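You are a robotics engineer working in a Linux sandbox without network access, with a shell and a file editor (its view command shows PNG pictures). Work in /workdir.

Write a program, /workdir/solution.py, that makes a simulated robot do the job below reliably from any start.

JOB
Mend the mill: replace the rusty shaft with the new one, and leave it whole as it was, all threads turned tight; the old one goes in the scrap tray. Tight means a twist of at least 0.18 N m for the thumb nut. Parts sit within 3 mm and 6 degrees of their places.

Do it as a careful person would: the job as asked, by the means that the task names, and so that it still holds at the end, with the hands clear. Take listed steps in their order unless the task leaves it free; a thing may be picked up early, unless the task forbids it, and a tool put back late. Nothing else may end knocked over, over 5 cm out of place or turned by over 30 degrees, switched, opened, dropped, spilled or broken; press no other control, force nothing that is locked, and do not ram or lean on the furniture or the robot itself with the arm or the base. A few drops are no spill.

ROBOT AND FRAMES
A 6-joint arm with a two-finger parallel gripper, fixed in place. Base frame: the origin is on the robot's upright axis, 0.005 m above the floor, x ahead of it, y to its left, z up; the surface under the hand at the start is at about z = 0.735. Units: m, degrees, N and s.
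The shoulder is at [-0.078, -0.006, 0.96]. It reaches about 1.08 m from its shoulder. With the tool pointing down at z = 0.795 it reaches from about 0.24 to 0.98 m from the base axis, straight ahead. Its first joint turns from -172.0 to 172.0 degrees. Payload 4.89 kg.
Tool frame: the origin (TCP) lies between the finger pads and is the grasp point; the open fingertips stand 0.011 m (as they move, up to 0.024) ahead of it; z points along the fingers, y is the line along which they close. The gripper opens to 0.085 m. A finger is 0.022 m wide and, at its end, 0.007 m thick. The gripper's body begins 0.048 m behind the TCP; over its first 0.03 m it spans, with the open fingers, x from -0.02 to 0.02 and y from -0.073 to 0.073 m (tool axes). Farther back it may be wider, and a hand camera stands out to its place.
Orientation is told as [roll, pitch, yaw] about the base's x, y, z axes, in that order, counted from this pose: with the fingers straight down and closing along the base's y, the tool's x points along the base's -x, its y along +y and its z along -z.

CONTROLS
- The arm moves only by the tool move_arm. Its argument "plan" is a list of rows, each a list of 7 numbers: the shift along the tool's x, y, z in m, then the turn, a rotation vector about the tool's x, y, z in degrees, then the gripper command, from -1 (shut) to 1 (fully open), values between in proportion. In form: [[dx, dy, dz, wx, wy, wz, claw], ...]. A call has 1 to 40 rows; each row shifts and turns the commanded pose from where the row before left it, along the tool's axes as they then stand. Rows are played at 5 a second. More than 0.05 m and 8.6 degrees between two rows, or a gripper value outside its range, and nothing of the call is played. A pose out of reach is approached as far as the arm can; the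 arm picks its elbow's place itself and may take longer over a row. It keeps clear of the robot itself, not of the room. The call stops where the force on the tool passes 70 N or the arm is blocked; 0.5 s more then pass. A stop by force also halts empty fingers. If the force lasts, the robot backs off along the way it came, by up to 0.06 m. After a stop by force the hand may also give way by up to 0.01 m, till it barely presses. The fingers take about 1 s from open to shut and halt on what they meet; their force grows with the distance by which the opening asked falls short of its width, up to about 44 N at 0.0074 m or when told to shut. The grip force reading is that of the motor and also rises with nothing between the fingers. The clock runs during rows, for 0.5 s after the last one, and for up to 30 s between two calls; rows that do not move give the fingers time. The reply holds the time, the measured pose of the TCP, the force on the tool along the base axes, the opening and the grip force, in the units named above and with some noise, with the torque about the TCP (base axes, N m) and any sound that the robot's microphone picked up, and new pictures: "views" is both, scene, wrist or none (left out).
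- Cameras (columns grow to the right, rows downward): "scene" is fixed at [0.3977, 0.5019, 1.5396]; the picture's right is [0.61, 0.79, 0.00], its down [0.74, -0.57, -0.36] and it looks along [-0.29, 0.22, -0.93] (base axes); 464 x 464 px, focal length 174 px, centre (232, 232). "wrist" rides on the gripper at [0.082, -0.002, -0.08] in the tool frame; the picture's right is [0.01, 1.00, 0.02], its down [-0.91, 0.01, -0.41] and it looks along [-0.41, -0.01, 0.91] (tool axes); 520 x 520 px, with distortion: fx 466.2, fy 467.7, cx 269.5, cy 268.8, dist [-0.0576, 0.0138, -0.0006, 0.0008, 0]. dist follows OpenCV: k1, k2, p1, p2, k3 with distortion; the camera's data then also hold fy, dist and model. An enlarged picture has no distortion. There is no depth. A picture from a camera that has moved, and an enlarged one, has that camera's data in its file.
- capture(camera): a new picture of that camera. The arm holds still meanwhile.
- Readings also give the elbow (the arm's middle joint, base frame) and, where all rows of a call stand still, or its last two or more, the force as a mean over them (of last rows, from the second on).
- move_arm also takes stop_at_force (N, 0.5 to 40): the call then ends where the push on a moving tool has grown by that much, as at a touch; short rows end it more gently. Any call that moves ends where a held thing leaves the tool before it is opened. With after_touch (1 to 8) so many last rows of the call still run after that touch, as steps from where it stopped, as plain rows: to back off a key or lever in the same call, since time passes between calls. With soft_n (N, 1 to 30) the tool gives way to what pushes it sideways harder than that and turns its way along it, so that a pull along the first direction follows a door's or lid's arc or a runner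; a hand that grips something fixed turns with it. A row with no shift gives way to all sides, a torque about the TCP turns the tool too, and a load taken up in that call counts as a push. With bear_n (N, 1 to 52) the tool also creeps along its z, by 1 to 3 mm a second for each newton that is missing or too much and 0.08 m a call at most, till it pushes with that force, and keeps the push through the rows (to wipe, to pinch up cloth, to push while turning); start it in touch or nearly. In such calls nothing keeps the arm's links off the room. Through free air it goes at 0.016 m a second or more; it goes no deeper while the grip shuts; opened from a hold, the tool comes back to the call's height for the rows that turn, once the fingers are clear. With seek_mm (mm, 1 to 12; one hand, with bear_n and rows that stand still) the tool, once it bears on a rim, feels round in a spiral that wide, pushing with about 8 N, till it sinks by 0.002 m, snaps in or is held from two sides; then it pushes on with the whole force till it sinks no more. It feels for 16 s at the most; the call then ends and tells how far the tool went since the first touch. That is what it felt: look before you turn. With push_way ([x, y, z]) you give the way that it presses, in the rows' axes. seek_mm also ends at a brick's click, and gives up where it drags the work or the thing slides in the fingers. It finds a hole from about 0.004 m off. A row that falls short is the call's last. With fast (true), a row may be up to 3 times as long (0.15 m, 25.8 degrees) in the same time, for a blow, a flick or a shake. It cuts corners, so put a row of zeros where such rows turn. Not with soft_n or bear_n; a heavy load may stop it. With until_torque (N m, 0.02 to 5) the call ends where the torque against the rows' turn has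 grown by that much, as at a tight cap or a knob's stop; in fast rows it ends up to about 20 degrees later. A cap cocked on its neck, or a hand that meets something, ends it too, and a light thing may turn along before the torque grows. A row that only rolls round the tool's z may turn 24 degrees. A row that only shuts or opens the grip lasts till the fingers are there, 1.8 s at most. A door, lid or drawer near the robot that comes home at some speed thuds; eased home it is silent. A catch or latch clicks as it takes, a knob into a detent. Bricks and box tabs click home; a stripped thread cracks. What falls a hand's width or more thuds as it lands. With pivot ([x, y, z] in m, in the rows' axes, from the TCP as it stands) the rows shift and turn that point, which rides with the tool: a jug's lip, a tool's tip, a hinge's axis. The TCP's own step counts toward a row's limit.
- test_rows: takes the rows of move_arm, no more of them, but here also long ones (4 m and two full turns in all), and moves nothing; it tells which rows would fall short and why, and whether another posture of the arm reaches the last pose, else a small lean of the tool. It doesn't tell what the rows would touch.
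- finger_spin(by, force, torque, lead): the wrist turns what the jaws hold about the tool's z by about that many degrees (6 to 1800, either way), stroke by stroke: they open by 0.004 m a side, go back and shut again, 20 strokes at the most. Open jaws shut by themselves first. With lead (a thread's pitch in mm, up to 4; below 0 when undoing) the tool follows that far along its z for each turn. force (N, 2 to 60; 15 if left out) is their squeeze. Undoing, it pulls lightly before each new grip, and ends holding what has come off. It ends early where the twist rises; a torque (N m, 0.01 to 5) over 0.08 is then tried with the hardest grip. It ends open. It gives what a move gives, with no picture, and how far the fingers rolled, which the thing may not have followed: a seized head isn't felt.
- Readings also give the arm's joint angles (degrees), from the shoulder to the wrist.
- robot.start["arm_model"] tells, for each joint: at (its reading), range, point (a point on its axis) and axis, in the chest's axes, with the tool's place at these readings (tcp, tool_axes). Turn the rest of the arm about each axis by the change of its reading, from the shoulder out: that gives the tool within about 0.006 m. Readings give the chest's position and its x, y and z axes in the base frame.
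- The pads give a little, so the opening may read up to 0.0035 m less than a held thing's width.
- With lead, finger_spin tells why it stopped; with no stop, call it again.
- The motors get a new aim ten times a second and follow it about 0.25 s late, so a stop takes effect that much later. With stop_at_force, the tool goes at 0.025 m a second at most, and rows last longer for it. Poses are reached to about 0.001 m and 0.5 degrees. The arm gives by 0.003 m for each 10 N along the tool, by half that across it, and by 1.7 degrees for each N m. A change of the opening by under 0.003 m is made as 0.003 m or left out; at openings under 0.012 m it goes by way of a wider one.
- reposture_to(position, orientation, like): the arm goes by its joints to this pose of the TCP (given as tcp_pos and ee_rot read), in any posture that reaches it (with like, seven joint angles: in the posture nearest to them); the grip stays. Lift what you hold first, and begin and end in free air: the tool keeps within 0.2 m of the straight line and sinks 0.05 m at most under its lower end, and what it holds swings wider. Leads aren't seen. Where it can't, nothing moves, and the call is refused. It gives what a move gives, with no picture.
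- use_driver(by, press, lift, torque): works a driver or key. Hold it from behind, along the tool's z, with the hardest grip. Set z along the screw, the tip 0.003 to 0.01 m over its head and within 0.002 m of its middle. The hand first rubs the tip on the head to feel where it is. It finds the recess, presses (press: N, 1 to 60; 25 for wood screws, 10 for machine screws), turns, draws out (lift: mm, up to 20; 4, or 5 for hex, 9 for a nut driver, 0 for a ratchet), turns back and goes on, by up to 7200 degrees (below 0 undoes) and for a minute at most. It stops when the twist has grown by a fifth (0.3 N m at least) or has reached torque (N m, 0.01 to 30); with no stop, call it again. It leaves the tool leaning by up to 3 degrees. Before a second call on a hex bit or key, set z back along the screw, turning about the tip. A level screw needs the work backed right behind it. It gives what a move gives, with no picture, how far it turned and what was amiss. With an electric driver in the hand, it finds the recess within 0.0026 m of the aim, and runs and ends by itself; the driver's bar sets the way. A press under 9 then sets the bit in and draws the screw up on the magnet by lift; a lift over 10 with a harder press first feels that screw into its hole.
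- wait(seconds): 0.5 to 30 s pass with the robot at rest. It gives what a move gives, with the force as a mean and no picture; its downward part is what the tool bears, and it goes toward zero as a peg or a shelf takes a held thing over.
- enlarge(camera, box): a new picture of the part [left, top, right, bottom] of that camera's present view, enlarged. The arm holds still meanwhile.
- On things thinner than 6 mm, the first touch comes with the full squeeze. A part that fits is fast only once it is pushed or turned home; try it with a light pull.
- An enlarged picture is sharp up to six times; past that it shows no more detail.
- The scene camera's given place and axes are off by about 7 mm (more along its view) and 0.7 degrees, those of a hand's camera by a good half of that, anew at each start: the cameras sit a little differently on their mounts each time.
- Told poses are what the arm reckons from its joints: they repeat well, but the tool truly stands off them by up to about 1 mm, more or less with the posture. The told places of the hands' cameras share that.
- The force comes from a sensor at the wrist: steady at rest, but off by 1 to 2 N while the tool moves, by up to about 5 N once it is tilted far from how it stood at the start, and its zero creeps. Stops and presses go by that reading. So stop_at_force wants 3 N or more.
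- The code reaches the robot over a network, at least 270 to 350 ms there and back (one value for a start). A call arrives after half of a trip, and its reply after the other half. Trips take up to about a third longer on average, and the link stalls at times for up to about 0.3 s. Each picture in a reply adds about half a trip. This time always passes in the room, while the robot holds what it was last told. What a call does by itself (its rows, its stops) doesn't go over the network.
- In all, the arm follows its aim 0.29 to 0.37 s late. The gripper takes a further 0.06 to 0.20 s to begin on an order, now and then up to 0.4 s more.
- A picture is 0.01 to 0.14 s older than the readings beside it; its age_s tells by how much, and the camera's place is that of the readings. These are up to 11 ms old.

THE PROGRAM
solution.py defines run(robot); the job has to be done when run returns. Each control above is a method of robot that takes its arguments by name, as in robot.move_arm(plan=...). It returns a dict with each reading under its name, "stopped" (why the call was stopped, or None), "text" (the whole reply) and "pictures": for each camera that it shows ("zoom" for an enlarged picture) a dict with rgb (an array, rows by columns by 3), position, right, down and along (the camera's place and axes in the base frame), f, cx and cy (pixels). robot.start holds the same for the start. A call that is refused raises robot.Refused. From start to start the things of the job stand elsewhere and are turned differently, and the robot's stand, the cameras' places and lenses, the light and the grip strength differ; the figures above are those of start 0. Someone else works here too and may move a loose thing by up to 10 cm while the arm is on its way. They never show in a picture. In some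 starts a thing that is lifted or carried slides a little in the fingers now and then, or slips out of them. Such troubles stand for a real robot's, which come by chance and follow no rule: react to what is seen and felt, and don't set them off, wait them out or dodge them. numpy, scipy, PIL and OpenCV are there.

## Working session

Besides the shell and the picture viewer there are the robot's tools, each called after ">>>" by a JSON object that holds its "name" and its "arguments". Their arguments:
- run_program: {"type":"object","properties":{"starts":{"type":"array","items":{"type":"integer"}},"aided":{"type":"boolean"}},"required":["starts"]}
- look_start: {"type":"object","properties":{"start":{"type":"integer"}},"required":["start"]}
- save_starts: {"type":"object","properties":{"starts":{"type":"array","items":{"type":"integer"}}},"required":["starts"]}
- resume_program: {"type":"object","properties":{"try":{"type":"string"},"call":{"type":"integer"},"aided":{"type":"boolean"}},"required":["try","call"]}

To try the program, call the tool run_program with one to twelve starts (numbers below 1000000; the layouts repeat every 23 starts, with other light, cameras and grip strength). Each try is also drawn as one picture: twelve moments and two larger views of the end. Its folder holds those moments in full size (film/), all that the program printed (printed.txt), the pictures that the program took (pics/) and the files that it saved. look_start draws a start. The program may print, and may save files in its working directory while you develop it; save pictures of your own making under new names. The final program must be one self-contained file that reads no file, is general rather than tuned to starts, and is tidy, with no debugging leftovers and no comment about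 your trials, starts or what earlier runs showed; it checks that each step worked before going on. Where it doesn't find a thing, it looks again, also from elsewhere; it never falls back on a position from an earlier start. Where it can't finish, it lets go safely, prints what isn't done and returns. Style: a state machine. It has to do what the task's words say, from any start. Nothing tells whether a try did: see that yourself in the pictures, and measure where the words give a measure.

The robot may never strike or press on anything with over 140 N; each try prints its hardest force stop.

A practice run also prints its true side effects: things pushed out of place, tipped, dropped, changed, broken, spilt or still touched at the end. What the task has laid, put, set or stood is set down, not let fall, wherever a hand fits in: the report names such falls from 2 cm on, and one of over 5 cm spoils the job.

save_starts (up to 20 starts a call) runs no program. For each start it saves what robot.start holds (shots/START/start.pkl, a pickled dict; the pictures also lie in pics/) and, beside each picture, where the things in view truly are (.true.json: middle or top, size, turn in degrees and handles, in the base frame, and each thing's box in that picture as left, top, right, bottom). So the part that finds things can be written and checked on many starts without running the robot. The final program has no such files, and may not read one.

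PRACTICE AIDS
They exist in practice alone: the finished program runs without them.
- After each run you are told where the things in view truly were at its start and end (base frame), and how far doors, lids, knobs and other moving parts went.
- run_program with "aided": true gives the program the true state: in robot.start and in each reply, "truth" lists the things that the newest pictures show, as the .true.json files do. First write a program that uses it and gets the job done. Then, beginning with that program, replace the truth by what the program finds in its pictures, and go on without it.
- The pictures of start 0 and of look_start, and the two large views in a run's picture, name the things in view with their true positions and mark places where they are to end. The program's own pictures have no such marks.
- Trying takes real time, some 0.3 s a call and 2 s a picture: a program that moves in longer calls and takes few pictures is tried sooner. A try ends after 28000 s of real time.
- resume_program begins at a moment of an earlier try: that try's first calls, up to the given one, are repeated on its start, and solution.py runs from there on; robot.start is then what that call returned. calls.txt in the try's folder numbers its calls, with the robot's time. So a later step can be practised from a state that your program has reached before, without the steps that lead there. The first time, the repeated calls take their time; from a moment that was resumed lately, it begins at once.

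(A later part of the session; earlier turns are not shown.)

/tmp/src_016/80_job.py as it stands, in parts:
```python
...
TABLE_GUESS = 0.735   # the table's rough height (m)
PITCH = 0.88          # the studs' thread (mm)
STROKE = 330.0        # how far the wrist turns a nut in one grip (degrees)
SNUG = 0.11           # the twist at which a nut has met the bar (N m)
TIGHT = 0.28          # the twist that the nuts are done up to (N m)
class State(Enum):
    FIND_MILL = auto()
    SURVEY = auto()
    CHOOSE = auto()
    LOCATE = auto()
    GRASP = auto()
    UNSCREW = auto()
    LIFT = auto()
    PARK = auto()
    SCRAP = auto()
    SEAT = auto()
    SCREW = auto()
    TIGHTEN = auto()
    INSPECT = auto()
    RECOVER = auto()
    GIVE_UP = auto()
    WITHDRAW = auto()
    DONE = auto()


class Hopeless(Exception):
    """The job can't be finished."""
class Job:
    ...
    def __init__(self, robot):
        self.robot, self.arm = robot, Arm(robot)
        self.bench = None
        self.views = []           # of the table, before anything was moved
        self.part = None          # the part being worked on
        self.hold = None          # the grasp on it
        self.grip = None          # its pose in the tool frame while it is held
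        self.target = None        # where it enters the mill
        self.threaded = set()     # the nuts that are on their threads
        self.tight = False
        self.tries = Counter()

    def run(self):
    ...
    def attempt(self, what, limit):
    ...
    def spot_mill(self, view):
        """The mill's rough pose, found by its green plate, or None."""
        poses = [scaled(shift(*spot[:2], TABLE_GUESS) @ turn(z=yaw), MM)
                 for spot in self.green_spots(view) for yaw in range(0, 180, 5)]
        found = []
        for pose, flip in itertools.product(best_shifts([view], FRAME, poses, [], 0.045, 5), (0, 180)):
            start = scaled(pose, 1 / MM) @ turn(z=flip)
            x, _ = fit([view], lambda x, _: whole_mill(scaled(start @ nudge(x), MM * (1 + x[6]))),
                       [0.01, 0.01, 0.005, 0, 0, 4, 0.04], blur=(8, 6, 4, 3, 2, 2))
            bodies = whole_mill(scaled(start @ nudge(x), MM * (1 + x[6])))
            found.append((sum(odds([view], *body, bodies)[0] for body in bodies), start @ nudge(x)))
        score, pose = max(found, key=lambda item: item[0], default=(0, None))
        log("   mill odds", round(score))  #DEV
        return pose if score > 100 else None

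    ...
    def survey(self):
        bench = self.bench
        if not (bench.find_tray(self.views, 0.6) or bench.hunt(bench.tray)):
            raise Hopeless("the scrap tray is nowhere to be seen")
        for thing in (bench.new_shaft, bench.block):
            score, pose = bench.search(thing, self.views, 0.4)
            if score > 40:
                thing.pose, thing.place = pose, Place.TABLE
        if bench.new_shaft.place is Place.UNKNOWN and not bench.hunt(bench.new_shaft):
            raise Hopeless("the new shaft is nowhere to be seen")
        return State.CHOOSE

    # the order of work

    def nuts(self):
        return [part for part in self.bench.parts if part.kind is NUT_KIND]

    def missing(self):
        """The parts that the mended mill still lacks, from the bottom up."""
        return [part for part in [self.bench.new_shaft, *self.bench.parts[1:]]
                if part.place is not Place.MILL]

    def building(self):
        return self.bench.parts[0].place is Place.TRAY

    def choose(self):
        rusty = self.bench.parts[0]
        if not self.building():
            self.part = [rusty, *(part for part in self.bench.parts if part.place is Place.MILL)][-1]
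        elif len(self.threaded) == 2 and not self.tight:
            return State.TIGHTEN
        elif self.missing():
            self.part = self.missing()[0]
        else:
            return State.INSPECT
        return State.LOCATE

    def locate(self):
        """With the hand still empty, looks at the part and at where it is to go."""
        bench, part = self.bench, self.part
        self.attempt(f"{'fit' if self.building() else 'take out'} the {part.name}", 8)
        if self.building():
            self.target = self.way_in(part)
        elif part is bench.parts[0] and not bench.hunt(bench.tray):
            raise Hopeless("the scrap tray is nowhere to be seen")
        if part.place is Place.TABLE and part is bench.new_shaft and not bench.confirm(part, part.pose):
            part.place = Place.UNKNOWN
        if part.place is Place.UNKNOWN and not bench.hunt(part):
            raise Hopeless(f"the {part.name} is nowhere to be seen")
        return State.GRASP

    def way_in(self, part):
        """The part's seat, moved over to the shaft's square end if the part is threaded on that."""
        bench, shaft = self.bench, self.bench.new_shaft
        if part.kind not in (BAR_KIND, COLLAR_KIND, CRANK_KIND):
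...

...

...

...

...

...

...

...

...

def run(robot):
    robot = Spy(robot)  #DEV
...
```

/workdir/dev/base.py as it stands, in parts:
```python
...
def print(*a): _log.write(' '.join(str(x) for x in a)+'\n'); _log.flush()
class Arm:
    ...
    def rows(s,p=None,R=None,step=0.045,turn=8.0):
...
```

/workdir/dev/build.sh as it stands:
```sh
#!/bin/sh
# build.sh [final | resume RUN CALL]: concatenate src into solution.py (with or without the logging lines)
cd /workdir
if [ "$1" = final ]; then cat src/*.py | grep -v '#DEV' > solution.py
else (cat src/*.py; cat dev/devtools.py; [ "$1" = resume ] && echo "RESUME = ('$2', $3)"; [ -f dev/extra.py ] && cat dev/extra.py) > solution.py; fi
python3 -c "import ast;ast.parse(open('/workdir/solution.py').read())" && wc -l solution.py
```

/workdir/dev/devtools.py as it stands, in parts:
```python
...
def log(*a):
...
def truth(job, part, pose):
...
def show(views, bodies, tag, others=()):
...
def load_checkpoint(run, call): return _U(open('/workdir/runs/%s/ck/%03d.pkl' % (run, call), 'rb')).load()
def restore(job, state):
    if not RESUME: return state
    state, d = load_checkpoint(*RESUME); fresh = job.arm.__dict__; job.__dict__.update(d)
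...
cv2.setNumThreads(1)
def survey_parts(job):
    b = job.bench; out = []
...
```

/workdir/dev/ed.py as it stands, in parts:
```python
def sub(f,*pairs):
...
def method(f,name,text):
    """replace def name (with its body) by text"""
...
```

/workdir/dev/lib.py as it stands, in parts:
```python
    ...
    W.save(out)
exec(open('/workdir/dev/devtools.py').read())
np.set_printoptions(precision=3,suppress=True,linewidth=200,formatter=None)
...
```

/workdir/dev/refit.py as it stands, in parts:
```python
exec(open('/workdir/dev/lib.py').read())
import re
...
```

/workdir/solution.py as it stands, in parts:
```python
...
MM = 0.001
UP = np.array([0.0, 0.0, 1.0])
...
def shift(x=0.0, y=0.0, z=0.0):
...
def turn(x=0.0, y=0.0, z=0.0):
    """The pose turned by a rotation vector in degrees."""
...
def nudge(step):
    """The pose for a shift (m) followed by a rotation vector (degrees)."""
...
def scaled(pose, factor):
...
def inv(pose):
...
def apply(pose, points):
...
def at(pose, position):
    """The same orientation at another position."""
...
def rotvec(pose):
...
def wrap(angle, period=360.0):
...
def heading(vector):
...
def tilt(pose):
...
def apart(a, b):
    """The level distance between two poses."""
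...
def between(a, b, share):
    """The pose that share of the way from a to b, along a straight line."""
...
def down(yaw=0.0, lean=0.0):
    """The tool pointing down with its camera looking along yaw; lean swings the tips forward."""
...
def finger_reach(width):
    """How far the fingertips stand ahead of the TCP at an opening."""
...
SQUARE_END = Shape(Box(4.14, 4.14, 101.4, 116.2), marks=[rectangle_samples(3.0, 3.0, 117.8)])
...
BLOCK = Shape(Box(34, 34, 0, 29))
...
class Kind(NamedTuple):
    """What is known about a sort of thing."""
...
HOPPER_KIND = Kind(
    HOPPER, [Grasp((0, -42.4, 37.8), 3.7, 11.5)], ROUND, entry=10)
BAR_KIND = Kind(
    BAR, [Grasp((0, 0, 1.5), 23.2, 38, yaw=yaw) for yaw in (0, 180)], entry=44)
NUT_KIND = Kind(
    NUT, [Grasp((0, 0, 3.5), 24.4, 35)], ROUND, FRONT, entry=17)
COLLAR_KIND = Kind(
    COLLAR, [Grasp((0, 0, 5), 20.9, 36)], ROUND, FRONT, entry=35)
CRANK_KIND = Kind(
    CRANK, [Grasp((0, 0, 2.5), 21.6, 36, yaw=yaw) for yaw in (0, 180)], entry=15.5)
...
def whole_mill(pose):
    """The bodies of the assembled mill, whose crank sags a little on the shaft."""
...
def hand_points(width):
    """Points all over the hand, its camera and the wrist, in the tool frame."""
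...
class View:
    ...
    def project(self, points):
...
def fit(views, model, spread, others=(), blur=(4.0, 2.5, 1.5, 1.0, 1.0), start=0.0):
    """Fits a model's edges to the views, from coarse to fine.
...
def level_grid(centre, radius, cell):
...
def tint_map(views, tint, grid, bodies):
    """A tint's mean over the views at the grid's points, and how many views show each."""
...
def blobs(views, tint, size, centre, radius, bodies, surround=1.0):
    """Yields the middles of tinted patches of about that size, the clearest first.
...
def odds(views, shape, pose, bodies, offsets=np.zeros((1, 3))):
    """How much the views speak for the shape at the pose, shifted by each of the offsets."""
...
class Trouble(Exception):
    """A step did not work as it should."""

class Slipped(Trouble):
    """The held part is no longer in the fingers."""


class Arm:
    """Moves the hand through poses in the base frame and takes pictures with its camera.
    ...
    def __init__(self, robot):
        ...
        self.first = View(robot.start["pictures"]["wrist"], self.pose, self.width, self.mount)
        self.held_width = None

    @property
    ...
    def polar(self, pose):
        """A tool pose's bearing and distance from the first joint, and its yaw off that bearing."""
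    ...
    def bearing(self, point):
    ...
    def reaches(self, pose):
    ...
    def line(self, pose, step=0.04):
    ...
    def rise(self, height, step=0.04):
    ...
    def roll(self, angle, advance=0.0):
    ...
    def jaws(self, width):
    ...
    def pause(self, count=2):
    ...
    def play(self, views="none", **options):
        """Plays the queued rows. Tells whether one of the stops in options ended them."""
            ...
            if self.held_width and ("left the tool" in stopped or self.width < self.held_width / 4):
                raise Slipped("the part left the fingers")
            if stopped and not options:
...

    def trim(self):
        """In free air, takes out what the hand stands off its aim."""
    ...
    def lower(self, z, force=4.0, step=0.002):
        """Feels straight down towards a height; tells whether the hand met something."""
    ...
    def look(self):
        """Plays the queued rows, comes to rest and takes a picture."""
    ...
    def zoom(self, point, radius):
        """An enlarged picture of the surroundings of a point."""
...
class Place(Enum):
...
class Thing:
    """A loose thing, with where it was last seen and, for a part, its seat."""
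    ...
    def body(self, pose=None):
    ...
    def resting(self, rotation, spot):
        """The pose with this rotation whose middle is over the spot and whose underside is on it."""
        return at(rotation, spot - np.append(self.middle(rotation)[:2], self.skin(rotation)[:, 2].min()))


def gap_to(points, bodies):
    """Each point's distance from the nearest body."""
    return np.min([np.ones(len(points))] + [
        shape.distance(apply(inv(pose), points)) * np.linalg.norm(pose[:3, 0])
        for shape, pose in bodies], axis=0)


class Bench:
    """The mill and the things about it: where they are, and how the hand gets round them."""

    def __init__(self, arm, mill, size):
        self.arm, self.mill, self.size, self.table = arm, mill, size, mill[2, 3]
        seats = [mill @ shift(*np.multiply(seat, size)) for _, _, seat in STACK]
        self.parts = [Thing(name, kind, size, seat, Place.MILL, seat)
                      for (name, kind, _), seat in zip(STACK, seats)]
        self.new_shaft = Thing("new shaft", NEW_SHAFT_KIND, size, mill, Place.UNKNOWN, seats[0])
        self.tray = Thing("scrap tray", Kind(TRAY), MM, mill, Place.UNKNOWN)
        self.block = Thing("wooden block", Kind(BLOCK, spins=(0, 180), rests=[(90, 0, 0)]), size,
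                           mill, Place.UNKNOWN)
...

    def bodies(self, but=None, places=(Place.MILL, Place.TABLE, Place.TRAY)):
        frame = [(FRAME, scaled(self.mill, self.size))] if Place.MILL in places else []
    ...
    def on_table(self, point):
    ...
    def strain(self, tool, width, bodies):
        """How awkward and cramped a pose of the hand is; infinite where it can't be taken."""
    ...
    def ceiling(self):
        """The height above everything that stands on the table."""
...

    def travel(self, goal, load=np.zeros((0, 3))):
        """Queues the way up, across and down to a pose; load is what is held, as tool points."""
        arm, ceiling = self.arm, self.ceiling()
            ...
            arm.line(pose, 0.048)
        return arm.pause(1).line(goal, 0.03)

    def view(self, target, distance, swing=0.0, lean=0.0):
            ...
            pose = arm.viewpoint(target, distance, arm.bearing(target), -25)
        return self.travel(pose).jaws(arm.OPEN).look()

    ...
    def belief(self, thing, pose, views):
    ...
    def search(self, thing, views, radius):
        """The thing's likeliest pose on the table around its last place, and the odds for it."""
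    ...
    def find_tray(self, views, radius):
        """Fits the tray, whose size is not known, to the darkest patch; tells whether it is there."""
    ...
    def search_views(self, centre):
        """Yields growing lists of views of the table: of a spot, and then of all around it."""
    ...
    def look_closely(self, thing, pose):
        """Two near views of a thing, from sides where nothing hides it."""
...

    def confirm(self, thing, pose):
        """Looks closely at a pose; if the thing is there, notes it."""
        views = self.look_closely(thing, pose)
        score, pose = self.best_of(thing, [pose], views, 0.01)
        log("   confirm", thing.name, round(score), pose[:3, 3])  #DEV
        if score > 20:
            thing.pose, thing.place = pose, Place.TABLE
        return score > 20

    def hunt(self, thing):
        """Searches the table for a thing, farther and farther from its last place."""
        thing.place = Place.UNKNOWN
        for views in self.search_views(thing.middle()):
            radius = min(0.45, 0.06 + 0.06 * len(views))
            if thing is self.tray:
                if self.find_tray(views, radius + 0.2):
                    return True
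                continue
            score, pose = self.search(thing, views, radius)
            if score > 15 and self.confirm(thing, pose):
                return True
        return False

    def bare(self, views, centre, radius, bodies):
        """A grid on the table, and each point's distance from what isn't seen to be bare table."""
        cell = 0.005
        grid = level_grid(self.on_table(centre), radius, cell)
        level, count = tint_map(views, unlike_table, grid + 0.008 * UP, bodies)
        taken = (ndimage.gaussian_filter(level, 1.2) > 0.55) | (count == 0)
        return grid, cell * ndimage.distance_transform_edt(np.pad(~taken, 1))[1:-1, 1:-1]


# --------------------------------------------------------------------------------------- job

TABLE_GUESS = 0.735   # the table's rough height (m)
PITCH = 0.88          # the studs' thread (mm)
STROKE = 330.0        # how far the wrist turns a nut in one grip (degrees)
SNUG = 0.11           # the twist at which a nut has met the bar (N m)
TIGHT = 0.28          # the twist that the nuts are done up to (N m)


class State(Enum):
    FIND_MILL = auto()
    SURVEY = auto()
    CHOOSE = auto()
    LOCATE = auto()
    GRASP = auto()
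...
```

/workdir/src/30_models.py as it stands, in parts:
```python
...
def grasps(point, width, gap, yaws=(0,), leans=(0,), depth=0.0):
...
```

```bash
cd /workdir && cat > /tmp/e.py <<'EOF'
import sys; sys.path.insert(0,'/workdir/dev'); sys.dont_write_bytecode=True
from ed import *
method('50','best_shifts','''
def best_shifts(views, shape, poses, bodies, radius, count, plane=np.eye(4)):
    """The poses, each shifted in a plane to where it matches best; the best count of them."""
    offsets = level_grid(np.zeros(3), radius, min(radius / 9, 0.003)).reshape(-1, 3) @ plane[:3, :3].T
    found = []
    for pose in poses:
        score = odds(views, shape, pose, bodies, offsets)
        found.append((score.max(), shift(*offsets[score.argmax()]) @ pose))
    return [pose for _, pose in sorted(found, key=lambda item: -item[0])[:count]]
''')
sub('70','''    MILL = auto()
    TABLE = auto()
    TRAY = auto()
    HAND = auto()
    UNKNOWN = auto()
''','''    MILL = auto()      # in its seat
    TABLE = auto()     # upright on the table
    TRAY = auto()
    ASTRAY = auto()    # at rest in any other way
    HAND = auto()
    UNKNOWN = auto()


LOOSE = (Place.TABLE, Place.TRAY, Place.ASTRAY)
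LEVEL = (0.003, 0.003, 0.0001, 0, 0, 4)    # how far a thing may be from a guess (m, degrees)
ANYHOW = (0.003, 0.003, 0.003, 6, 6, 4)
''','''self.skin(rotation)[:, 2].min()))
''','''self.skin(rotation)[:, 2].min()))

    def ways_to_lie(self, rest):
        """The rotations that the thing can have in one of its rests."""
        period = (self.kind.period or 360) if 20 < tilt(turn(*rest)) < 160 else self.kind.period
        step = 15 if self.kind.shape.radius < 45 else 8
        return [turn(z=yaw) @ turn(*rest) for yaw in range(0, max(period, 1), step)]

    def over_seat(self):
        off = inv(self.seat) @ self.pose
        return np.hypot(*off[:2, 3]) < 0.005 and tilt(off) < 12

    def misfit(self, pose):
        """How far a pose is off the seat, where 1 is the most that will do."""
        off = inv(self.seat) @ pose
        twist = abs(wrap(heading(off[:, 0]), self.kind.period)) if self.kind.period else 0
        return max(np.linalg.norm(off[:3, 3]) / 0.0024, max(tilt(off), twist) / 4.5)
''','''seats = [mill @ shift(*np.multiply(seat, size)) for''','''seats = [mill @ at(seat, seat[:3, 3] * size) for''',
'Kind(BLOCK, spins=(0, 180), rests=[(90, 0, 0)])','Kind(BLOCK, rests=[(90, 0, 0)], period=180)',
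'places=(Place.MILL, Place.TABLE, Place.TRAY)','places=(Place.MILL, *LOOSE)')
method('70','refine','''
    def refine(self, thing, pose, views, spread=LEVEL, about=None, blur=(3, 2, 1.5, 1, 1)):
        """The thing's pose fitted to the views; spread is along and round the axes of about."""
        about = shift(*thing.middle(pose)) if about is None else about
        start = inv(about) @ pose
        x, _ = fit(views, lambda x, _: [thing.body(about @ nudge(x) @ start)], spread,
                   self.bodies(thing), blur)
        return about @ nudge(x) @ start
''')
method('70','best_of','''
    def best_of(self, thing, poses, views, radius=0.016, spread=LEVEL, plane=np.eye(4)):
        """The poses near those given that suit the views best, with their odds, the best first."""
        shifted = best_shifts(views, thing.kind.shape, [thing.body(pose)[1] for pose in poses],
                              self.bodies(thing), radius, 4, plane)
        starts = [scaled(pose, 1 / thing.size) for pose in shifted]
        found = [self.refine(thing, pose, views, spread, at(plane, thing.middle(pose))) for pose in starts]
        return sorted([(self.belief(thing, pose, views), pose) for pose in found], key=lambda item: -item[0])
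''')
method('70','search','''
    def search_table(self, thing, views, radius):
        """The thing's likeliest pose in each of its rests, on the table round its last place."""
        found = []
        for rest in [(0, 0, 0), *thing.kind.rests]:
            extent = np.ptp(thing.skin(turn(*rest)), axis=0)
            centre = self.on_table(thing.middle()) + min(0.02, extent[2] / 2) * UP
            spots = blobs(views, unlike_table, np.sqrt(extent[0] * extent[1]), centre, radius,
                          self.bodies(thing))
            ways = thing.ways_to_lie(rest)
            poses = [thing.resting(way, self.on_table(spot))
                     for spot in itertools.islice(spots, 25 if len(ways) == 1 else 5) for way in ways]
            found += self.best_of(thing, poses, views)[:1]
            found and log("   search", thing.name, rest, round(found[-1][0]), found[-1][1][:3, 3])  #DEV
            if found and found[-1][0] > 150:
                break
        return found

    def search_mill(self, part, views):
        """The part's likeliest poses over its seat and on the mill's plate."""
        over = [shift(z=z * self.size) @ part.seat for z in np.arange(0, part.kind.entry + 1, 1.5)]
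        if part.kind is CRANK_KIND:
            over = [at(way, pose[:3, 3]) for pose in over[::3] for way in part.ways_to_lie((0, 0, 0))]
        spots = [apply(scaled(self.mill, self.size), (x, y, PLATE.high[2]))
                 for x in (-60, -30, 0, 30, 60) for y in (-45, -15, 15, 45)]
        found = self.best_of(part, over, views, 0.004, ANYHOW)[:1]
        for rest in [(0, 0, 0), *part.kind.rests]:
            poses = [part.resting(way, spot) for spot in spots for way in part.ways_to_lie(rest)]
            found += self.best_of(part, poses, views, 0.016, ANYHOW)[:1]
        log("   on mill", part.name, [(round(score), pose[:3, 3].round(3).tolist(), round(tilt(pose))) for score, pose in found])  #DEV
        return found
''')
method('70','confirm','''
    def confirm(self, thing, pose):
        """Looks closely at a pose; if the thing is there, notes how it lies."""
        views, middle = self.look_closely(thing, pose), thing.middle(pose)
        spot = np.append(middle[:2], thing.skin(pose)[:, 2].min())
        score, pose = self.best_of(thing, [pose], views, 0.01)[0]
        if thing.place is not Place.TABLE:
            others = [thing.resting(way, spot) for rest in [(0, 0, 0), *thing.kind.rests]
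                      for way in thing.ways_to_lie(rest)]
            for poses, spread, margin in ((others, LEVEL, 3), ([pose], ANYHOW, 20), (others, ANYHOW, 20)):
                better, other = self.best_of(thing, poses, views, 0.01, spread)[0]
                if better > score + margin:
                    score, pose = better, other
        log("   confirm", thing.name, round(score), pose[:3, 3], round(tilt(pose))); truth(_JOB[0], thing, pose); show(views, [thing.body(pose)], "confirm", self.bodies(thing))  #DEV
        if score < 30:
            return False
        standing = tilt(pose) < 5 and pose[2, 3] < self.table + 0.002
        thing.pose, thing.place = pose, Place.TABLE if standing else Place.ASTRAY
        return True
''')
method('70','hunt','''
    def hunt(self, thing):
        """Searches for a thing, farther and farther from its last place."""
        thing.place, tried = Place.UNKNOWN, []
        near_mill = thing.seat is not None and apart(thing.pose, self.mill) < 0.3
        for views in self.search_views(thing.middle()):
            radius = min(0.45, 0.08 + 0.06 * len(views))
            if thing is self.tray:
                if self.find_tray(views, radius + 0.2):
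                    return True
                continue
            found = self.search_table(thing, views, radius)
            if near_mill and len(views) == 2:
                close = [self.view(self.mill[:3, 3] + 0.11 * UP, 0.27, swing, 5) for swing in (80, 0, -80)]
                found += self.search_mill(thing, close)
            for score, pose in sorted(found, key=lambda item: -item[0]):
                if score > 15 and all(np.linalg.norm(thing.middle(pose) - old) > 0.012 for old in tried):
                    tried.append(thing.middle(pose))
                    if self.confirm(thing, pose):
                        return True
        return False

    def sits_right(self, part, views):
        """Whether the views show a part in its seat."""
        heights = np.arange(0, part.kind.catch + 1, 1.5) * self.size
        spread = (0.0005, 0.0005, 0.002, 2, 2, 3)
        home = self.refine(part, part.seat, views, spread)
        score, pose = self.best_of(part, [shift(z=z) @ part.seat for z in heights], views, 0.002, spread)[0]
        if score < self.belief(part, home, views) + 10:
            score, pose = self.belief(part, home, views), home
        log("   sits", part.name, round(score), round(part.misfit(pose), 2), (inv(part.seat) @ pose)[:3, 3] * 1000, rotvec(inv(part.seat) @ pose)); truth(_JOB[0], part, part.seat)  #DEV
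        return score > 10 and part.misfit(pose) < 1

    def in_tray(self, thing):
        skin = apply(inv(self.tray.body()[1]), thing.skin())
        return np.all(np.abs(skin[:, :2]) < TRAY.high[:2]) and skin[:, 2].max() < 50
''')
method('70','bare','''
    def bare(self, views, bodies, unseen):
        """A grid on the table round the mill, and each point's distance from what isn't bare table.

        unseen tells whether places that none of the views shows count as taken.
        """
        grid = level_grid(self.mill[:3, 3], 0.36, self.CELL)
        level, count = tint_map(views, unlike_table, grid + 0.008 * UP, bodies)
        taken = (ndimage.gaussian_filter(level, 1.2) > 0.55) | (unseen & (count == 0))
        return grid, self.CELL * ndimage.distance_transform_edt(np.pad(~taken, 1))[1:-1, 1:-1]
''')
sub('70','''how the hand gets round them."""
''','''how the hand gets round them."""
    CELL = 0.005
''')
sub('/workdir/dev/devtools.py','''def restore(job, state):
''','''_JOB = [None]
def restore(job, state):
    _JOB[0] = job
''')

sub('80','''            score, pose = bench.search(thing, self.views, 0.4)
            if score > 40:
''','''            score, pose = max(bench.search_table(thing, self.views, 0.4), key=lambda item: item[0],
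                              default=(0, None))
            if score > 40:
''')
s=open('/workdir/src/80_job.py').read()
a=s.index('    # the order of work'); b=s.index('def run(robot)')
new='''    # the order of work

    def nuts(self):
        return [part for part in self.bench.parts if part.kind is NUT_KIND]

    def stack(self):
        """The parts of the mended mill, from the bottom up."""
        return [self.bench.new_shaft, *self.bench.parts[1:]]

    def strays(self):
        return [part for part in self.bench.parts if part.place in (Place.ASTRAY, Place.UNKNOWN)]

    def choose(self):
        """Picks the next part and where it goes. Parts over a stray one come off first."""
        rusty = self.bench.parts[0]
        seated = [part for part in [rusty, *self.stack()] if part.place is Place.MILL]
        missing = [part for part in self.stack() if part.place is not Place.MILL]
        if self.buried:
            self.buried = False
            self.part, self.goal = seated[-1], State.PARK
        elif self.strays():
            self.part = self.strays()[-1]
            its_turn = rusty.place is Place.TRAY and self.part is missing[0]
            self.goal = State.SEAT if its_turn else State.PARK
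        elif rusty.place is not Place.TRAY:
            self.part, self.goal = seated[-1] if rusty in seated else rusty, State.PARK
        elif len(self.threaded) == 2 and not self.tight:
            return State.TIGHTEN
        elif missing:
            self.part, self.goal = missing[0], State.SEAT
        else:
            return State.INSPECT
        if self.part is rusty:
            self.goal = State.SCRAP
        return State.LOCATE

    def dig_out(self, complaint):
        """A part that can't be seen or reached may lie under others in the mill."""
        if self.bench.parts[1].place is not Place.MILL or apart(self.part.pose, self.bench.mill) > 0.2:
            raise Hopeless(complaint)
        print(complaint)
        self.buried = True
        return State.CHOOSE

    def locate(self):
        """With the hand still empty, looks at where the part is to go and at the part."""
        bench, part = self.bench, self.part
        self.attempt(f"pick up the {part.name}", 10)
        if self.goal is State.SCRAP and not bench.hunt(bench.tray):
            raise Hopeless("the scrap tray is nowhere to be seen")
        if part.place is not Place.MILL:
            if not (part.place in LOOSE and bench.confirm(part, part.pose) or bench.hunt(part)):
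                return self.dig_out(f"the {part.name} is nowhere to be seen")
            if self.goal is State.SCRAP and bench.in_tray(part):
                part.place = Place.TRAY
            elif part.misfit(part.pose) < 1 and part.kind is not NUT_KIND:
                part.place = Place.MILL
            if part.place is {State.PARK: Place.TABLE, State.SCRAP: Place.TRAY, State.SEAT: Place.MILL}[self.goal]:
                return State.CHOOSE
        if self.goal is State.SEAT:
            self.target = self.way_in(part)
        return State.GRASP

    def way_in(self, part):
        """The part's seat, moved over to the shaft's square end if the part is threaded on that."""
        bench, shaft = self.bench, self.bench.new_shaft
        if part.kind not in (BAR_KIND, COLLAR_KIND, CRANK_KIND):
            return part.seat
        end = Thing("square end", Kind(SQUARE_END), shaft.size, shaft.seat, Place.MILL)
        views, bodies = [], bench.bodies(shaft)
        for swing in (-35, 35):
            bench.view(end.middle(), 0.17, swing, 5)
            views.append(self.arm.zoom(end.middle(), 0.04))
        poses = [end.body(shaft.seat @ turn(z=yaw))[1] for yaw in range(-45, 45, 5)]
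        start = scaled(best_shifts(views, SQUARE_END, poses, bodies, 0.0036, 1)[0], 1 / end.size)
        x, support = fit(views, lambda x, _: [end.body(start @ nudge(x))],
                         [0.001, 0.001, 0.0005, 0, 0, 4], bodies, (3, 2, 2, 1.5))
        off = inv(shaft.seat) @ start @ nudge(x)
        log("   square", round(support, 2), off[:3, 3] * 1000, heading(off[:, 0])); truth(self, shaft, start @ nudge(x)); show(views, [end.body(start @ nudge(x))], "square")  #DEV
        if support < 0.35:
            raise Trouble("the shaft's end is not where it should be")
        twist = wrap(heading(off[:, 0]), 90) if part.kind is CRANK_KIND else 0
        return at(bench.mill, part.seat[:3, 3]) @ shift(*off[:2, 3]) @ turn(z=twist)

    # taking a part

    def plan_grasp(self, part):
        """The easiest grasp on a part: its cost, the hold, and the part's pose as the hold has it.

        A round part can be taken from any side, but is kept the way round it was where that is easy.
        """
        bench, kind, options = self.bench, part.kind, []
        loose = bench.bodies(part, LOOSE)
        bodies = loose if part.over_seat() else bench.bodies(part)
        spins = [0] if kind.period else range(0, 360, 15)
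        pose = part.pose
        if not kind.period and part.over_seat():
            pose, spins = pose @ turn(z=-heading((inv(part.seat) @ pose)[:, 0])), [0]
        elif not kind.period and 5 < tilt(pose) < 175:
            pose = pose @ turn(z=heading(pose[2, :2]))
        holds = kind.grasps if part.over_seat() else kind.grasps + kind.righting
        for rank, hold in enumerate(holds):
            tool, gap = hold.tool(part.size), hold.gap * MM
            cost = 0.4 * rank + 5 * (hold not in kind.grasps)
            if self.goal is State.SEAT and hold in kind.grasps:
                cost += bench.strain(self.target @ tool, gap, loose)
            for spin in spins:
                taken = pose @ turn(z=spin)
                turned = spin != 0 and part is not bench.new_shaft
                skew = abs((taken @ tool)[2, 1])
                options.append((cost + bench.strain(taken @ tool, gap, bodies) + 1.5 * turned + 10 * skew,
                                hold, taken))
        return min(options, key=lambda option: option[0])

    def grasp(self):
        arm, bench, part = self.arm, self.bench, self.part
        cost, self.hold, pose = self.plan_grasp(part)
        tool, gap = self.hold.tool(part.size), self.hold.gap * MM
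        log("   plan", round(cost, 2), tuple(self.hold), "rel yaw", round(self.arm.polar(pose @ tool)[2]))  #DEV
        if np.isinf(cost):
            return self.dig_out(f"the hand can't get at the {part.name}")
        tips = apply(pose @ tool, hand_points(gap)[:6])[:, 2].min()
        hover = max(0.045, part.skin()[:, 2].max() + 0.02 - tips)
        view = bench.travel(shift(z=hover) @ pose @ tool, jaws=gap).look()
        score, seen = bench.best_of(part, [pose], [view], 0.002 if part.over_seat() else 0.006)[0]
        log("   seen", round(score), round(bench.belief(part, pose, [view])), (seen - pose)[:3, 3] * 1000, rotvec(inv(pose) @ seen)); truth(self, part, seen); show([view], [part.body(seen)], "seen", bench.bodies(part))  #DEV
        if part.place is Place.TABLE and (score < 5 or score > bench.belief(part, pose, [view]) + 40):
            return State.LOCATE
        part.pose = seen if part.place is Place.MILL and part.kind.period and score > 15 else pose
        arm.line(shift(z=hover - 0.012) @ part.pose @ tool).pause().play()
        arm.trim()
        goal = (part.pose @ tool)[2, 3]
        if arm.lower(goal, 5.0, 0.004) and arm.pose[2, 3] > goal + 0.002:
            raise Trouble(f"the fingers met something on their way to the {part.name}")
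        return State.UNSCREW if part in self.threaded else State.LIFT

    def lift(self):
        arm, bench, part = self.arm, self.bench, self.part
        view = arm.jaws(0).look()
        if abs(arm.width - self.hold.width * part.size) > min(0.004, 0.6 * self.hold.width * MM):
            raise Trouble(f"the fingers missed the {part.name}")
        pads = at(turn(z=heading(arm.pose[:, 1]) - 90), arm.pose[:3, 3])
        seen = bench.refine(part, part.pose, [view], (0.00015, 0.001, 0.00015, 0, 0, 2), pads,
                            (5, 3, 2, 1.5, 1))
        log("   gripped", arm.width, (seen - part.pose)[:3, 3] @ pads[:3, :3] * 1000); truth(self, part, seen)  #DEV
        self.grip = inv(arm.pose) @ seen
        clear = part.seat[2, 3] + part.kind.entry * part.size + 0.006 - seen[2, 3]
        height = max(0.012, clear * part.over_seat())
        part.place, arm.held_width = Place.HAND, arm.width
        if arm.rise(height, 0.005).play(stop_at_force=15):
            raise Trouble(f"the {part.name} is stuck")
        self.see_grip()
        return self.goal if self.hold in part.kind.grasps or self.goal is State.SCRAP else State.PARK

    def see_grip(self):
        """Plays the queued rows, and sees whether the part has slid in the fingers."""
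        arm, bench, part = self.arm, self.bench, self.part
        view = arm.look()
        held = arm.pose @ self.grip
        pads = arm.pose @ shift(z=finger_reach(arm.width) - 0.008) @ turn(x=90)
        poses = [pads @ turn(z=angle) @ inv(pads) @ held for angle in range(-15, 16, 3)]
        score, seen = bench.best_of(part, poses, [view], 0.011, (0.002, 0.002, 0.0005, 1, 1, 4), pads)[0]
        near = bench.refine(part, held, [view], (0.0001, 0.0001, 0.0001, 0.2, 0.2, 0.2), pads, (2, 1.5))
        gain = score - max(bench.belief(part, pose, [view]) for pose in (held, near))
        moved = np.linalg.norm(view.project(part.skin(seen)) - view.project(part.skin(held)), axis=1)
        log("   grip", round(score), "gain", round(gain), "px", round(np.median(moved), 1), (inv(arm.pose) @ seen - self.grip)[:3, 3] * 1000, rotvec(inv(arm.pose) @ seen @ inv(self.grip)), "w", arm.width, "SLID" * bool(gain > 12 and np.median(moved) > 3))  #DEV
        if gain > 12 and np.median(moved) > 3:
            self.grip = inv(arm.pose) @ seen
        part.pose = arm.pose @ self.grip
        truth(self, part, part.pose); show([view], [part.body()], "grip", bench.bodies(part))  #DEV
        return view

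    def carry(self, pose):
        """Queues the way that takes the held part to a pose."""
        self.bench.travel(pose @ inv(self.grip), self.part.skin(self.grip))

    def steer(self, pose, step=0.02):
        """Queues a straight move of the held part to a pose."""
        return self.arm.line(pose @ inv(self.grip), step)

    def over(self, pose):
        """The pose raised till the held part is above everything."""
        return shift(z=self.bench.ceiling() - self.part.skin(pose)[:, 2].min()) @ pose

    def release(self, place):
        """Lets go, draws the hand up, and takes a picture."""
        arm, part = self.arm, self.part
        part.pose, part.place, arm.held_width = arm.pose @ self.grip, place, None
        return arm.jaws(self.hold.gap * MM).pause().rise(0.02, 0.01).rise(0.025).look()

    # putting a part down

    def set_down(self, pose, place):
        """Sets the held part down at a pose, feeling for what it is to rest on."""
        arm, part = self.arm, self.part
        self.steer(shift(z=0.016) @ pose, 0.025)
        self.see_grip()
        self.steer(shift(z=0.009) @ pose).play()
        goal = (pose @ inv(self.grip))[2, 3]
        touched = arm.lower(goal - 0.012)
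        log("   set down at", round((arm.pose[2, 3] - goal) * 1000, 1), touched)  #DEV
        if not touched or arm.pose[2, 3] > goal + 0.007:
            self.shunned.append(pose)
            raise Trouble(f"the {part.name} does not come to rest where it should")
        self.release(place)

    def parking(self, part, views):
        """Yields poses for the held part on bare table, upright if the hold allows it.

        They begin before the mill, on the side where the part belongs.
        """
        arm, bench, hold = self.arm, self.bench, self.hold
        bodies, centre = bench.bodies(part), bench.mill[:3, 3]
        grid, room = bench.bare(self.views, whole_mill(scaled(bench.mill, bench.size)), True)
        for view in views:
            room = np.minimum(room, bench.bare([view], [*bodies, part.body(view.tool @ self.grip)], False)[1])
        front = 2 * part.seat[:3, 3] - centre - apply(turn(z=arm.bearing(centre)), [0.14, 0, 0])
        spots = grid[::3, ::3][room[::3, ::3] > 0.04]
        yaw = arm.bearing(front) + 30 if hold in part.kind.righting else heading(arm.pose[:, 1]) - 90
        tip = np.sign(hold.lean) * part.kind.rests[0][1] if abs(hold.lean) > 65 else 0
        for margin, spot in itertools.product(
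                (0.04, 0.02), spots[np.argsort(np.linalg.norm((spots - front)[:, :2], axis=1))]):
            pose = part.resting(turn(z=yaw - hold.yaw) @ turn(y=tip), spot)
            skin, tool = part.skin(pose), pose @ inv(self.grip)
            cells = np.round((skin - grid[0, 0])[:, :2] / bench.CELL).astype(int).clip(0, len(room) - 1)
            if (room[cells[:, 0], cells[:, 1]].min() > 0.75 * margin and gap_to(skin, bodies).min() > margin
                    and arm.reaches(tool) and all(apart(pose, bad) > 0.05 for bad in self.shunned)
                    and gap_to(apply(tool, hand_points(hold.gap * MM)), bodies).min() > 0.6 * margin):
                yield pose

    def park(self):
        """Carries the part over a bare spot, sees that it is still bare, and sets the part down."""
        part, views, last = self.part, [], None
        for _ in range(4):
            pose = next(self.parking(part, views), last)
            if pose is None:
                raise Hopeless(f"there is no room to put the {part.name} down")
            log("   spot", pose[:3, 3])  #DEV
            if last is not None and apart(pose, last) < 0.04:
                break
            self.carry(self.over(pose))
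            views, last = views + [self.see_grip()], pose
        self.carry(shift(z=0.08) @ pose)
        self.set_down(pose, Place.TABLE if tilt(pose) < 5 else Place.ASTRAY)
        return State.CHOOSE

    def bed_in_tray(self):
        """How the held shaft can best be laid in the tray."""
        bench, shaft, tray = self.bench, self.part, self.bench.tray
        options = []
        for askew, end, side in itertools.product((0, 12, -12), (0, 180), (1, -1)):
            lying = turn(y=side * shaft.kind.rests[0][1]) @ turn(z=-self.hold.yaw)
            pose = shaft.resting(turn(z=heading(tray.pose[:, 0]) + askew + end) @ lying,
                                 tray.pose[:3, 3] + 0.003 * UP)
            tool = shift(z=0.008) @ pose @ inv(self.grip)
            options.append((bench.strain(tool, self.hold.gap * MM, bench.bodies(tray)) + abs(askew) / 30, pose))
        cost, pose = min(options, key=lambda option: option[0])
        if np.isinf(cost):
            raise Hopeless("the hand can't get at the scrap tray")
        return pose

    def scrap(self):
        bench, shaft, tray = self.bench, self.part, self.bench.tray
        self.attempt("lay the rusty shaft in the tray", 6)
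        self.carry(self.over(self.bed_in_tray()))
        view = self.see_grip()
        score, _ = bench.best_of(tray, [tray.pose], [view], 0.003)[0]
        log("   tray still there", round(score))  #DEV
        if score < 10:
            return State.SCRAP if bench.find_tray([view], 0.25) else State.PARK
        pose = self.bed_in_tray()
        self.carry(shift(z=0.08) @ pose)
        self.set_down(pose, Place.ASTRAY)
        if bench.confirm(shaft, shaft.pose) and bench.in_tray(shaft):
            shaft.place = Place.TRAY
        return State.CHOOSE

    def push_to(self, pose, slack):
        """Feels the held part down to a pose, seeking its hole where it catches."""
        arm = self.arm
        goal = (pose @ inv(self.grip))[2, 3]
        for reach in (3, 3, 5, None):
            if not arm.lower(goal - 0.003) or arm.pose[2, 3] < goal + slack:
                log("   down", round((arm.pose[2, 3] - goal) * 1000, 1))  #DEV
                return True
            log("   CAUGHT", round((arm.pose[2, 3] - goal) * 1000, 1))  #DEV
            if reach is None or self.part.kind is HOPPER_KIND:
                return False
            arm.pause(3).play(bear_n=6, seek_mm=reach)
            log("   seek", arm.reply.get("the tool went since the first touch"), arm.reply["time_s"])  #DEV
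            arm.aim = arm.pose
            arm.rise(0.002).pause(1).play()
            arm.aim = arm.pose

    def seat(self):
        arm, bench, part, target = self.arm, self.bench, self.part, self.target
        self.attempt(f"seat the {part.name}", 9)
        entry, slack = part.kind.entry * part.size, min(0.006, part.kind.catch * part.size / 2)
        self.carry(self.over(target))
        if self.over(target)[2, 3] > target[2, 3] + entry + 0.045:
            self.see_grip()
            self.steer(self.over(target)).pause(1)
        self.steer(shift(z=entry + 0.012) @ target, 0.015)
        self.see_grip()
        self.steer(shift(z=entry + 0.005) @ target).pause().play()
        arm.trim()
        if part.kind is BAR_KIND:
            seated = self.push_to(shift(z=entry - 0.007) @ target, 0.002)
            if seated:
                self.steer(shift(z=entry - 0.01) @ part.seat).pause().play()
                seated = self.push_to(part.seat, slack)
        else:
            seated = self.push_to(shift(z=THREAD * (part.kind is NUT_KIND)) @ target, slack)
        if not seated:
            arm.rise(entry, 0.005).play()
            return State.SEAT if self.tries[f"seat the {part.name}"] % 3 else State.PARK
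        if part.kind is NUT_KIND:
            return State.SCREW
        if part.kind is CRANK_KIND:
            self.steer(at(bench.mill, (arm.pose @ self.grip)[:3, 3])).pause().play()
        view = self.release(Place.ASTRAY)
        if bench.sits_right(part, [view]) or bench.sits_right(part, bench.look_closely(part, part.seat)):
            part.pose, part.place = part.seat, Place.MILL
        return State.CHOOSE

    # the nuts

    def nut_tool(self, nut, height):
        """The tool's pose for turning a nut that stands at a height over its seat."""
        return shift(z=height) @ nut.seat @ NUT_KIND.grasps[0].tool(nut.size)

    def regrip_nut(self, wrist):
        """Opens, rolls the wrist to an angle and shuts on the nut again."""
        arm, hold = self.arm, NUT_KIND.grasps[0]
        arm.jaws(hold.gap * MM).roll(wrist - arm.wrist).pause().jaws(0).play()
        if abs(arm.width - hold.width * self.bench.size) > 0.003:
            raise Trouble("there is no nut between the fingers")

    def turn_nut(self, angle, **stop):
        """Turns the nut by one stroke of the wrist; tells whether its twist stopped that."""
        self.regrip_nut(-angle / 2)
        return self.arm.roll(angle, PITCH * MM * angle / 360).play(**stop)

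    def on_thread(self):
        """Pulls lightly on the gripped nut; tells whether its thread holds it."""
        arm = self.arm
        arm.pause(3).play()
        z, force = arm.pose[2, 3], arm.reply["mean force"][2]
        arm.rise(0.004, 0.002).pause(4).play()
        risen, pull = arm.pose[2, 3] - z, force - arm.reply["mean force"][2]
        log("   pull", round(risen * 1000, 1), round(pull, 1), force, "err", round((z - arm.aim[2, 3] + .004) * 1000, 1))  #DEV
        arm.rise(-0.004).play()
        return pull > 3 and risen < 0.003

    def unscrew(self):
        arm, nut = self.arm, self.part
        self.tight = False
        for stroke in range(12):
            self.turn_nut(-STROKE)
            if stroke >= 3 and not self.on_thread():
                self.threaded.discard(nut)
                nut.pose = shift(z=THREAD) @ nut.seat
                arm.jaws(self.hold.gap * MM).line(at(arm.aim, self.nut_tool(nut, THREAD)[:3, 3]))
                self.regrip_nut(0)
                nut.pose = at(arm.pose @ inv(self.hold.tool(nut.size)), nut.pose[:3, 3])
                return State.LIFT
        raise Trouble(f"the {nut.name} does not come off")

    def screw(self):
        """Starts the nut on its thread and runs it down to a little short of the bar."""
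        arm, nut = self.arm, self.part
        nut.pose, nut.place, arm.held_width = shift(z=THREAD) @ nut.seat, Place.ASTRAY, None
        arm.jaws(self.hold.gap * MM).line(self.nut_tool(nut, THREAD)).pause().play()
        arm.trim()
        self.regrip_nut(-75)
        arm.roll(150, 0.001).play()
        for _ in range(5):
            stopped = self.turn_nut(STROKE, until_torque=SNUG)
            log("   run", stopped, arm.reply["torque"], arm.reply["wrist_force"], arm.pose[2, 3])  #DEV
            if stopped:
                break
        if not self.on_thread():
            raise Trouble(f"the {nut.name} has not taken its thread")
        self.threaded.add(nut)
        nut.pose, nut.place = nut.seat, Place.MILL
        self.leave_nut()
        return State.CHOOSE

    def nut_gap(self, nut):
        """How far a nut is seen to stand over its seat."""
        bench, middle = self.bench, nut.middle(nut.seat)
        bench.view(middle, 0.2, 0, 30)
        view = self.arm.zoom(middle, 0.05)
        seen = bench.refine(nut, shift(z=0.001) @ nut.seat, [view], (1e-4, 1e-4, 0.002, 0, 0, 0),
                            blur=(5, 3, 2, 1.5))
        log("   gap", nut.name, round((seen[2, 3] - nut.seat[2, 3]) * 1000, 2)); truth(self, nut, seen); show([view], [nut.body(seen)], "gap")  #DEV
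        return seen[2, 3] - nut.seat[2, 3]

    def to_nut(self, nut):
        arm, tool = self.arm, self.nut_tool(nut, 0.0005)
        self.bench.travel(shift(z=0.015) @ tool, jaws=NUT_KIND.grasps[0].gap * MM).pause().play()
        arm.trim()
        if arm.lower(tool[2, 3], 5.0, 0.004) and arm.pose[2, 3] > tool[2, 3] + 0.002:
            raise Trouble(f"the fingers met something on their way to the {nut.name}")

    def leave_nut(self):
        self.arm.jaws(NUT_KIND.grasps[0].gap * MM).pause(1).rise(0.02).roll(-self.arm.wrist).play()

    def tighten(self):
        """Brings the nuts down in turn, so that the bar stays level, until neither gives."""
        arm, nuts = self.arm, self.nuts()
        self.attempt("tighten the nuts", 4)
        lead = (self.nut_gap(nuts[0]) - self.nut_gap(nuts[1])) / (PITCH * MM) * 360
        angle, firm, snug = min(abs(lead) + 70, STROKE), 0, False
        for nut in (nuts if lead > 0 else nuts[::-1]) * 12:
            self.to_nut(nut)
            if snug:
                reached, rolled = arm.spin(100, PITCH, TIGHT)
                log("   spin", nut.name, reached, rolled, arm.reply["time_s"])  #DEV
                firm = (firm + 1 if rolled < 15 else 1) if reached else 0
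            else:
                snug = self.turn_nut(angle, until_torque=SNUG)
                log("   snug", nut.name, snug, round(arm.wrist + angle / 2), arm.reply["torque"], arm.reply["wrist_force"])  #DEV
                angle = 140
            self.leave_nut()
            if firm == 3:
                self.tight = True
                return State.CHOOSE
        raise Trouble("the nuts do not come tight")

    # ending

    def inspect(self):
        """Looks the mill and the tray over once more."""
        bench, rusty, crank = self.bench, self.bench.parts[0], self.bench.parts[-1]
        self.attempt("get everything to stay in its place", 3)
        views = [bench.view(bench.mill[:3, 3] + 0.13 * UP, 0.25, swing, 20) for swing in (-45, 0, 45)]
        askew = [part for part in bench.parts[2:] if not bench.sits_right(part, views)]
        if askew == [crank]:
            crank.place = Place.ASTRAY
            return State.CHOOSE
        if not (bench.hunt(bench.tray) and bench.confirm(rusty, rusty.pose) and bench.in_tray(rusty)):
            rusty.place = Place.UNKNOWN
            return State.CHOOSE
        rusty.place = Place.TRAY
        for part in askew:
            print(f"Not done: the {part.name} does not look to be in its place.")
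        if not askew:
            print("The mill is mended and the rusty shaft lies in the scrap tray.")
        return State.WITHDRAW

    def recover(self):
        """Backs off. A part still held is put down; a lost one will be looked for."""
        arm, part = self.arm, self.part
        self.attempt("get over its troubles", 25)
        arm.halt()
        if arm.held_width:
            arm.rise(0.03, 0.005).play(stop_at_force=25)
            return State.SCRAP if self.goal is State.SCRAP else State.PARK
        if part and part.place is Place.HAND:
            part.pose, part.place = between(part.pose, arm.pose @ self.grip, 0.7), Place.UNKNOWN
            fallen(self)  #DEV
        elif arm.claw == -1:
            arm.jaws(arm.width + 0.008).pause(1)
        arm.rise(0.04, 0.01).play()
        return State.CHOOSE

    def give_up(self):
        """Sets down what is held, and says what is left undone."""
        bench, self.arm.rows = self.bench, []
        undone = ["the mill was not found"] if not bench else [
            f"the {part.name} is not in the mill" for part in self.stack() if part.place is not Place.MILL]
        if bench and bench.parts[0].place is not Place.TRAY:
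            undone.append("the rusty shaft is not in the scrap tray")
        if bench and not self.tight:
            undone.append("the nuts have not been tightened")
        print("Not done: " + "; ".join(undone or ["the last check"]) + ".")
        if self.arm.held_width:
            self.park()
        return State.WITHDRAW

    def withdraw(self):
        arm = self.arm
        arm.halt()
        if arm.held_width:
            arm.lower(self.bench.table)
            self.release(Place.ASTRAY)
        elif arm.claw == -1:
            arm.jaws(arm.width + 0.008)
        arm.rise(max(0.0, TABLE_GUESS + 0.33 - arm.aim[2, 3]), 0.02).pause().play()
        return State.DONE


'''
open('/workdir/src/80_job.py','w').write(s[:a]+new+s[b:])
sub('80','''        self.hold = None          # the grasp on it
''','''        self.goal = None          # the state that takes it where it is to go
        self.hold = None          # the grasp on it
''','''        self.tight = False
        self.tries''','''        self.tight = False        # whether they have been done up
        self.buried = False       # whether a stray part has to be uncovered
        self.shunned = []         # places where a part could not be set down
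        self.tries''','''STROKE = 330.0''','''THREAD = 0.005        # how far over its seat a nut takes the thread (m)
STROKE = 330.0''')
sub('70','load=np.zeros((0, 3))):','load=np.zeros((0, 3)), jaws=None):','''        return arm.pause(1).line(goal, 0.03)''','''        return (arm.pause(1) if jaws is None else arm.jaws(jaws)).line(goal, 0.03)''',
'''        """Queues the way up, across and down to a pose; load is what is held, as tool points."""''','''        """Queues the way up, across and down to a pose.

        load is what is held, as points in the tool frame; jaws is the opening to come down with.
        """''','self.travel(pose).jaws(arm.OPEN).look()','self.travel(pose, jaws=arm.OPEN).look()')
sub('60','''                raise Slipped("the part left the fingers")''','''                self.held_width = None
                raise Trouble("the part left the fingers")''','''class Slipped(Trouble):
    """The held part is no longer in the fingers."""


''','','''    def trim(self):''','''    def halt(self):
        """Forgets the queued rows."""
        self.rows, self.aim = [], self.pose

    def spin(self, angle, pitch, torque):
        """Turns what is between the jaws; tells whether the torque was reached, and the turn made."""
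        self.reply = self.robot.finger_spin(by=angle, lead=pitch, force=30, torque=torque)
        self.aim = self.pose
        return "torque asked for" in (self.reply["stopped"] or ""), self.reply["fingers rolled"]

    def trim(self):''')
s=open('/workdir/dev/devtools.py').read(); s=s[:s.index('def survey_parts')]+'''def fallen(job):
    r = job.robot.capture(camera='scene'); p = job.part; key = {'left nut': 'nut', 'right nut': 'nut'}.get(p.name, p.name)
    for t in r.get('truth') or []:
        if key in t['name'] and 'centre' in t: log('   FALLEN', t['name'], 'mill frame', np.round(apply(inv(job.bench.mill), t['centre']) * 1000).tolist(), 'tilt', t['tilt'], 'tool', np.round(apply(inv(job.bench.mill), job.arm.pose[:3, 3]) * 1000).tolist())
'''
open('/workdir/dev/devtools.py','w').write(s)
EOF
python3 /tmp/e.py && dev/build.sh && python3 -m pyflakes solution.py 2>&1 | head
```

```text
1811 solution.py
python3.13: No module named pyflakes
```

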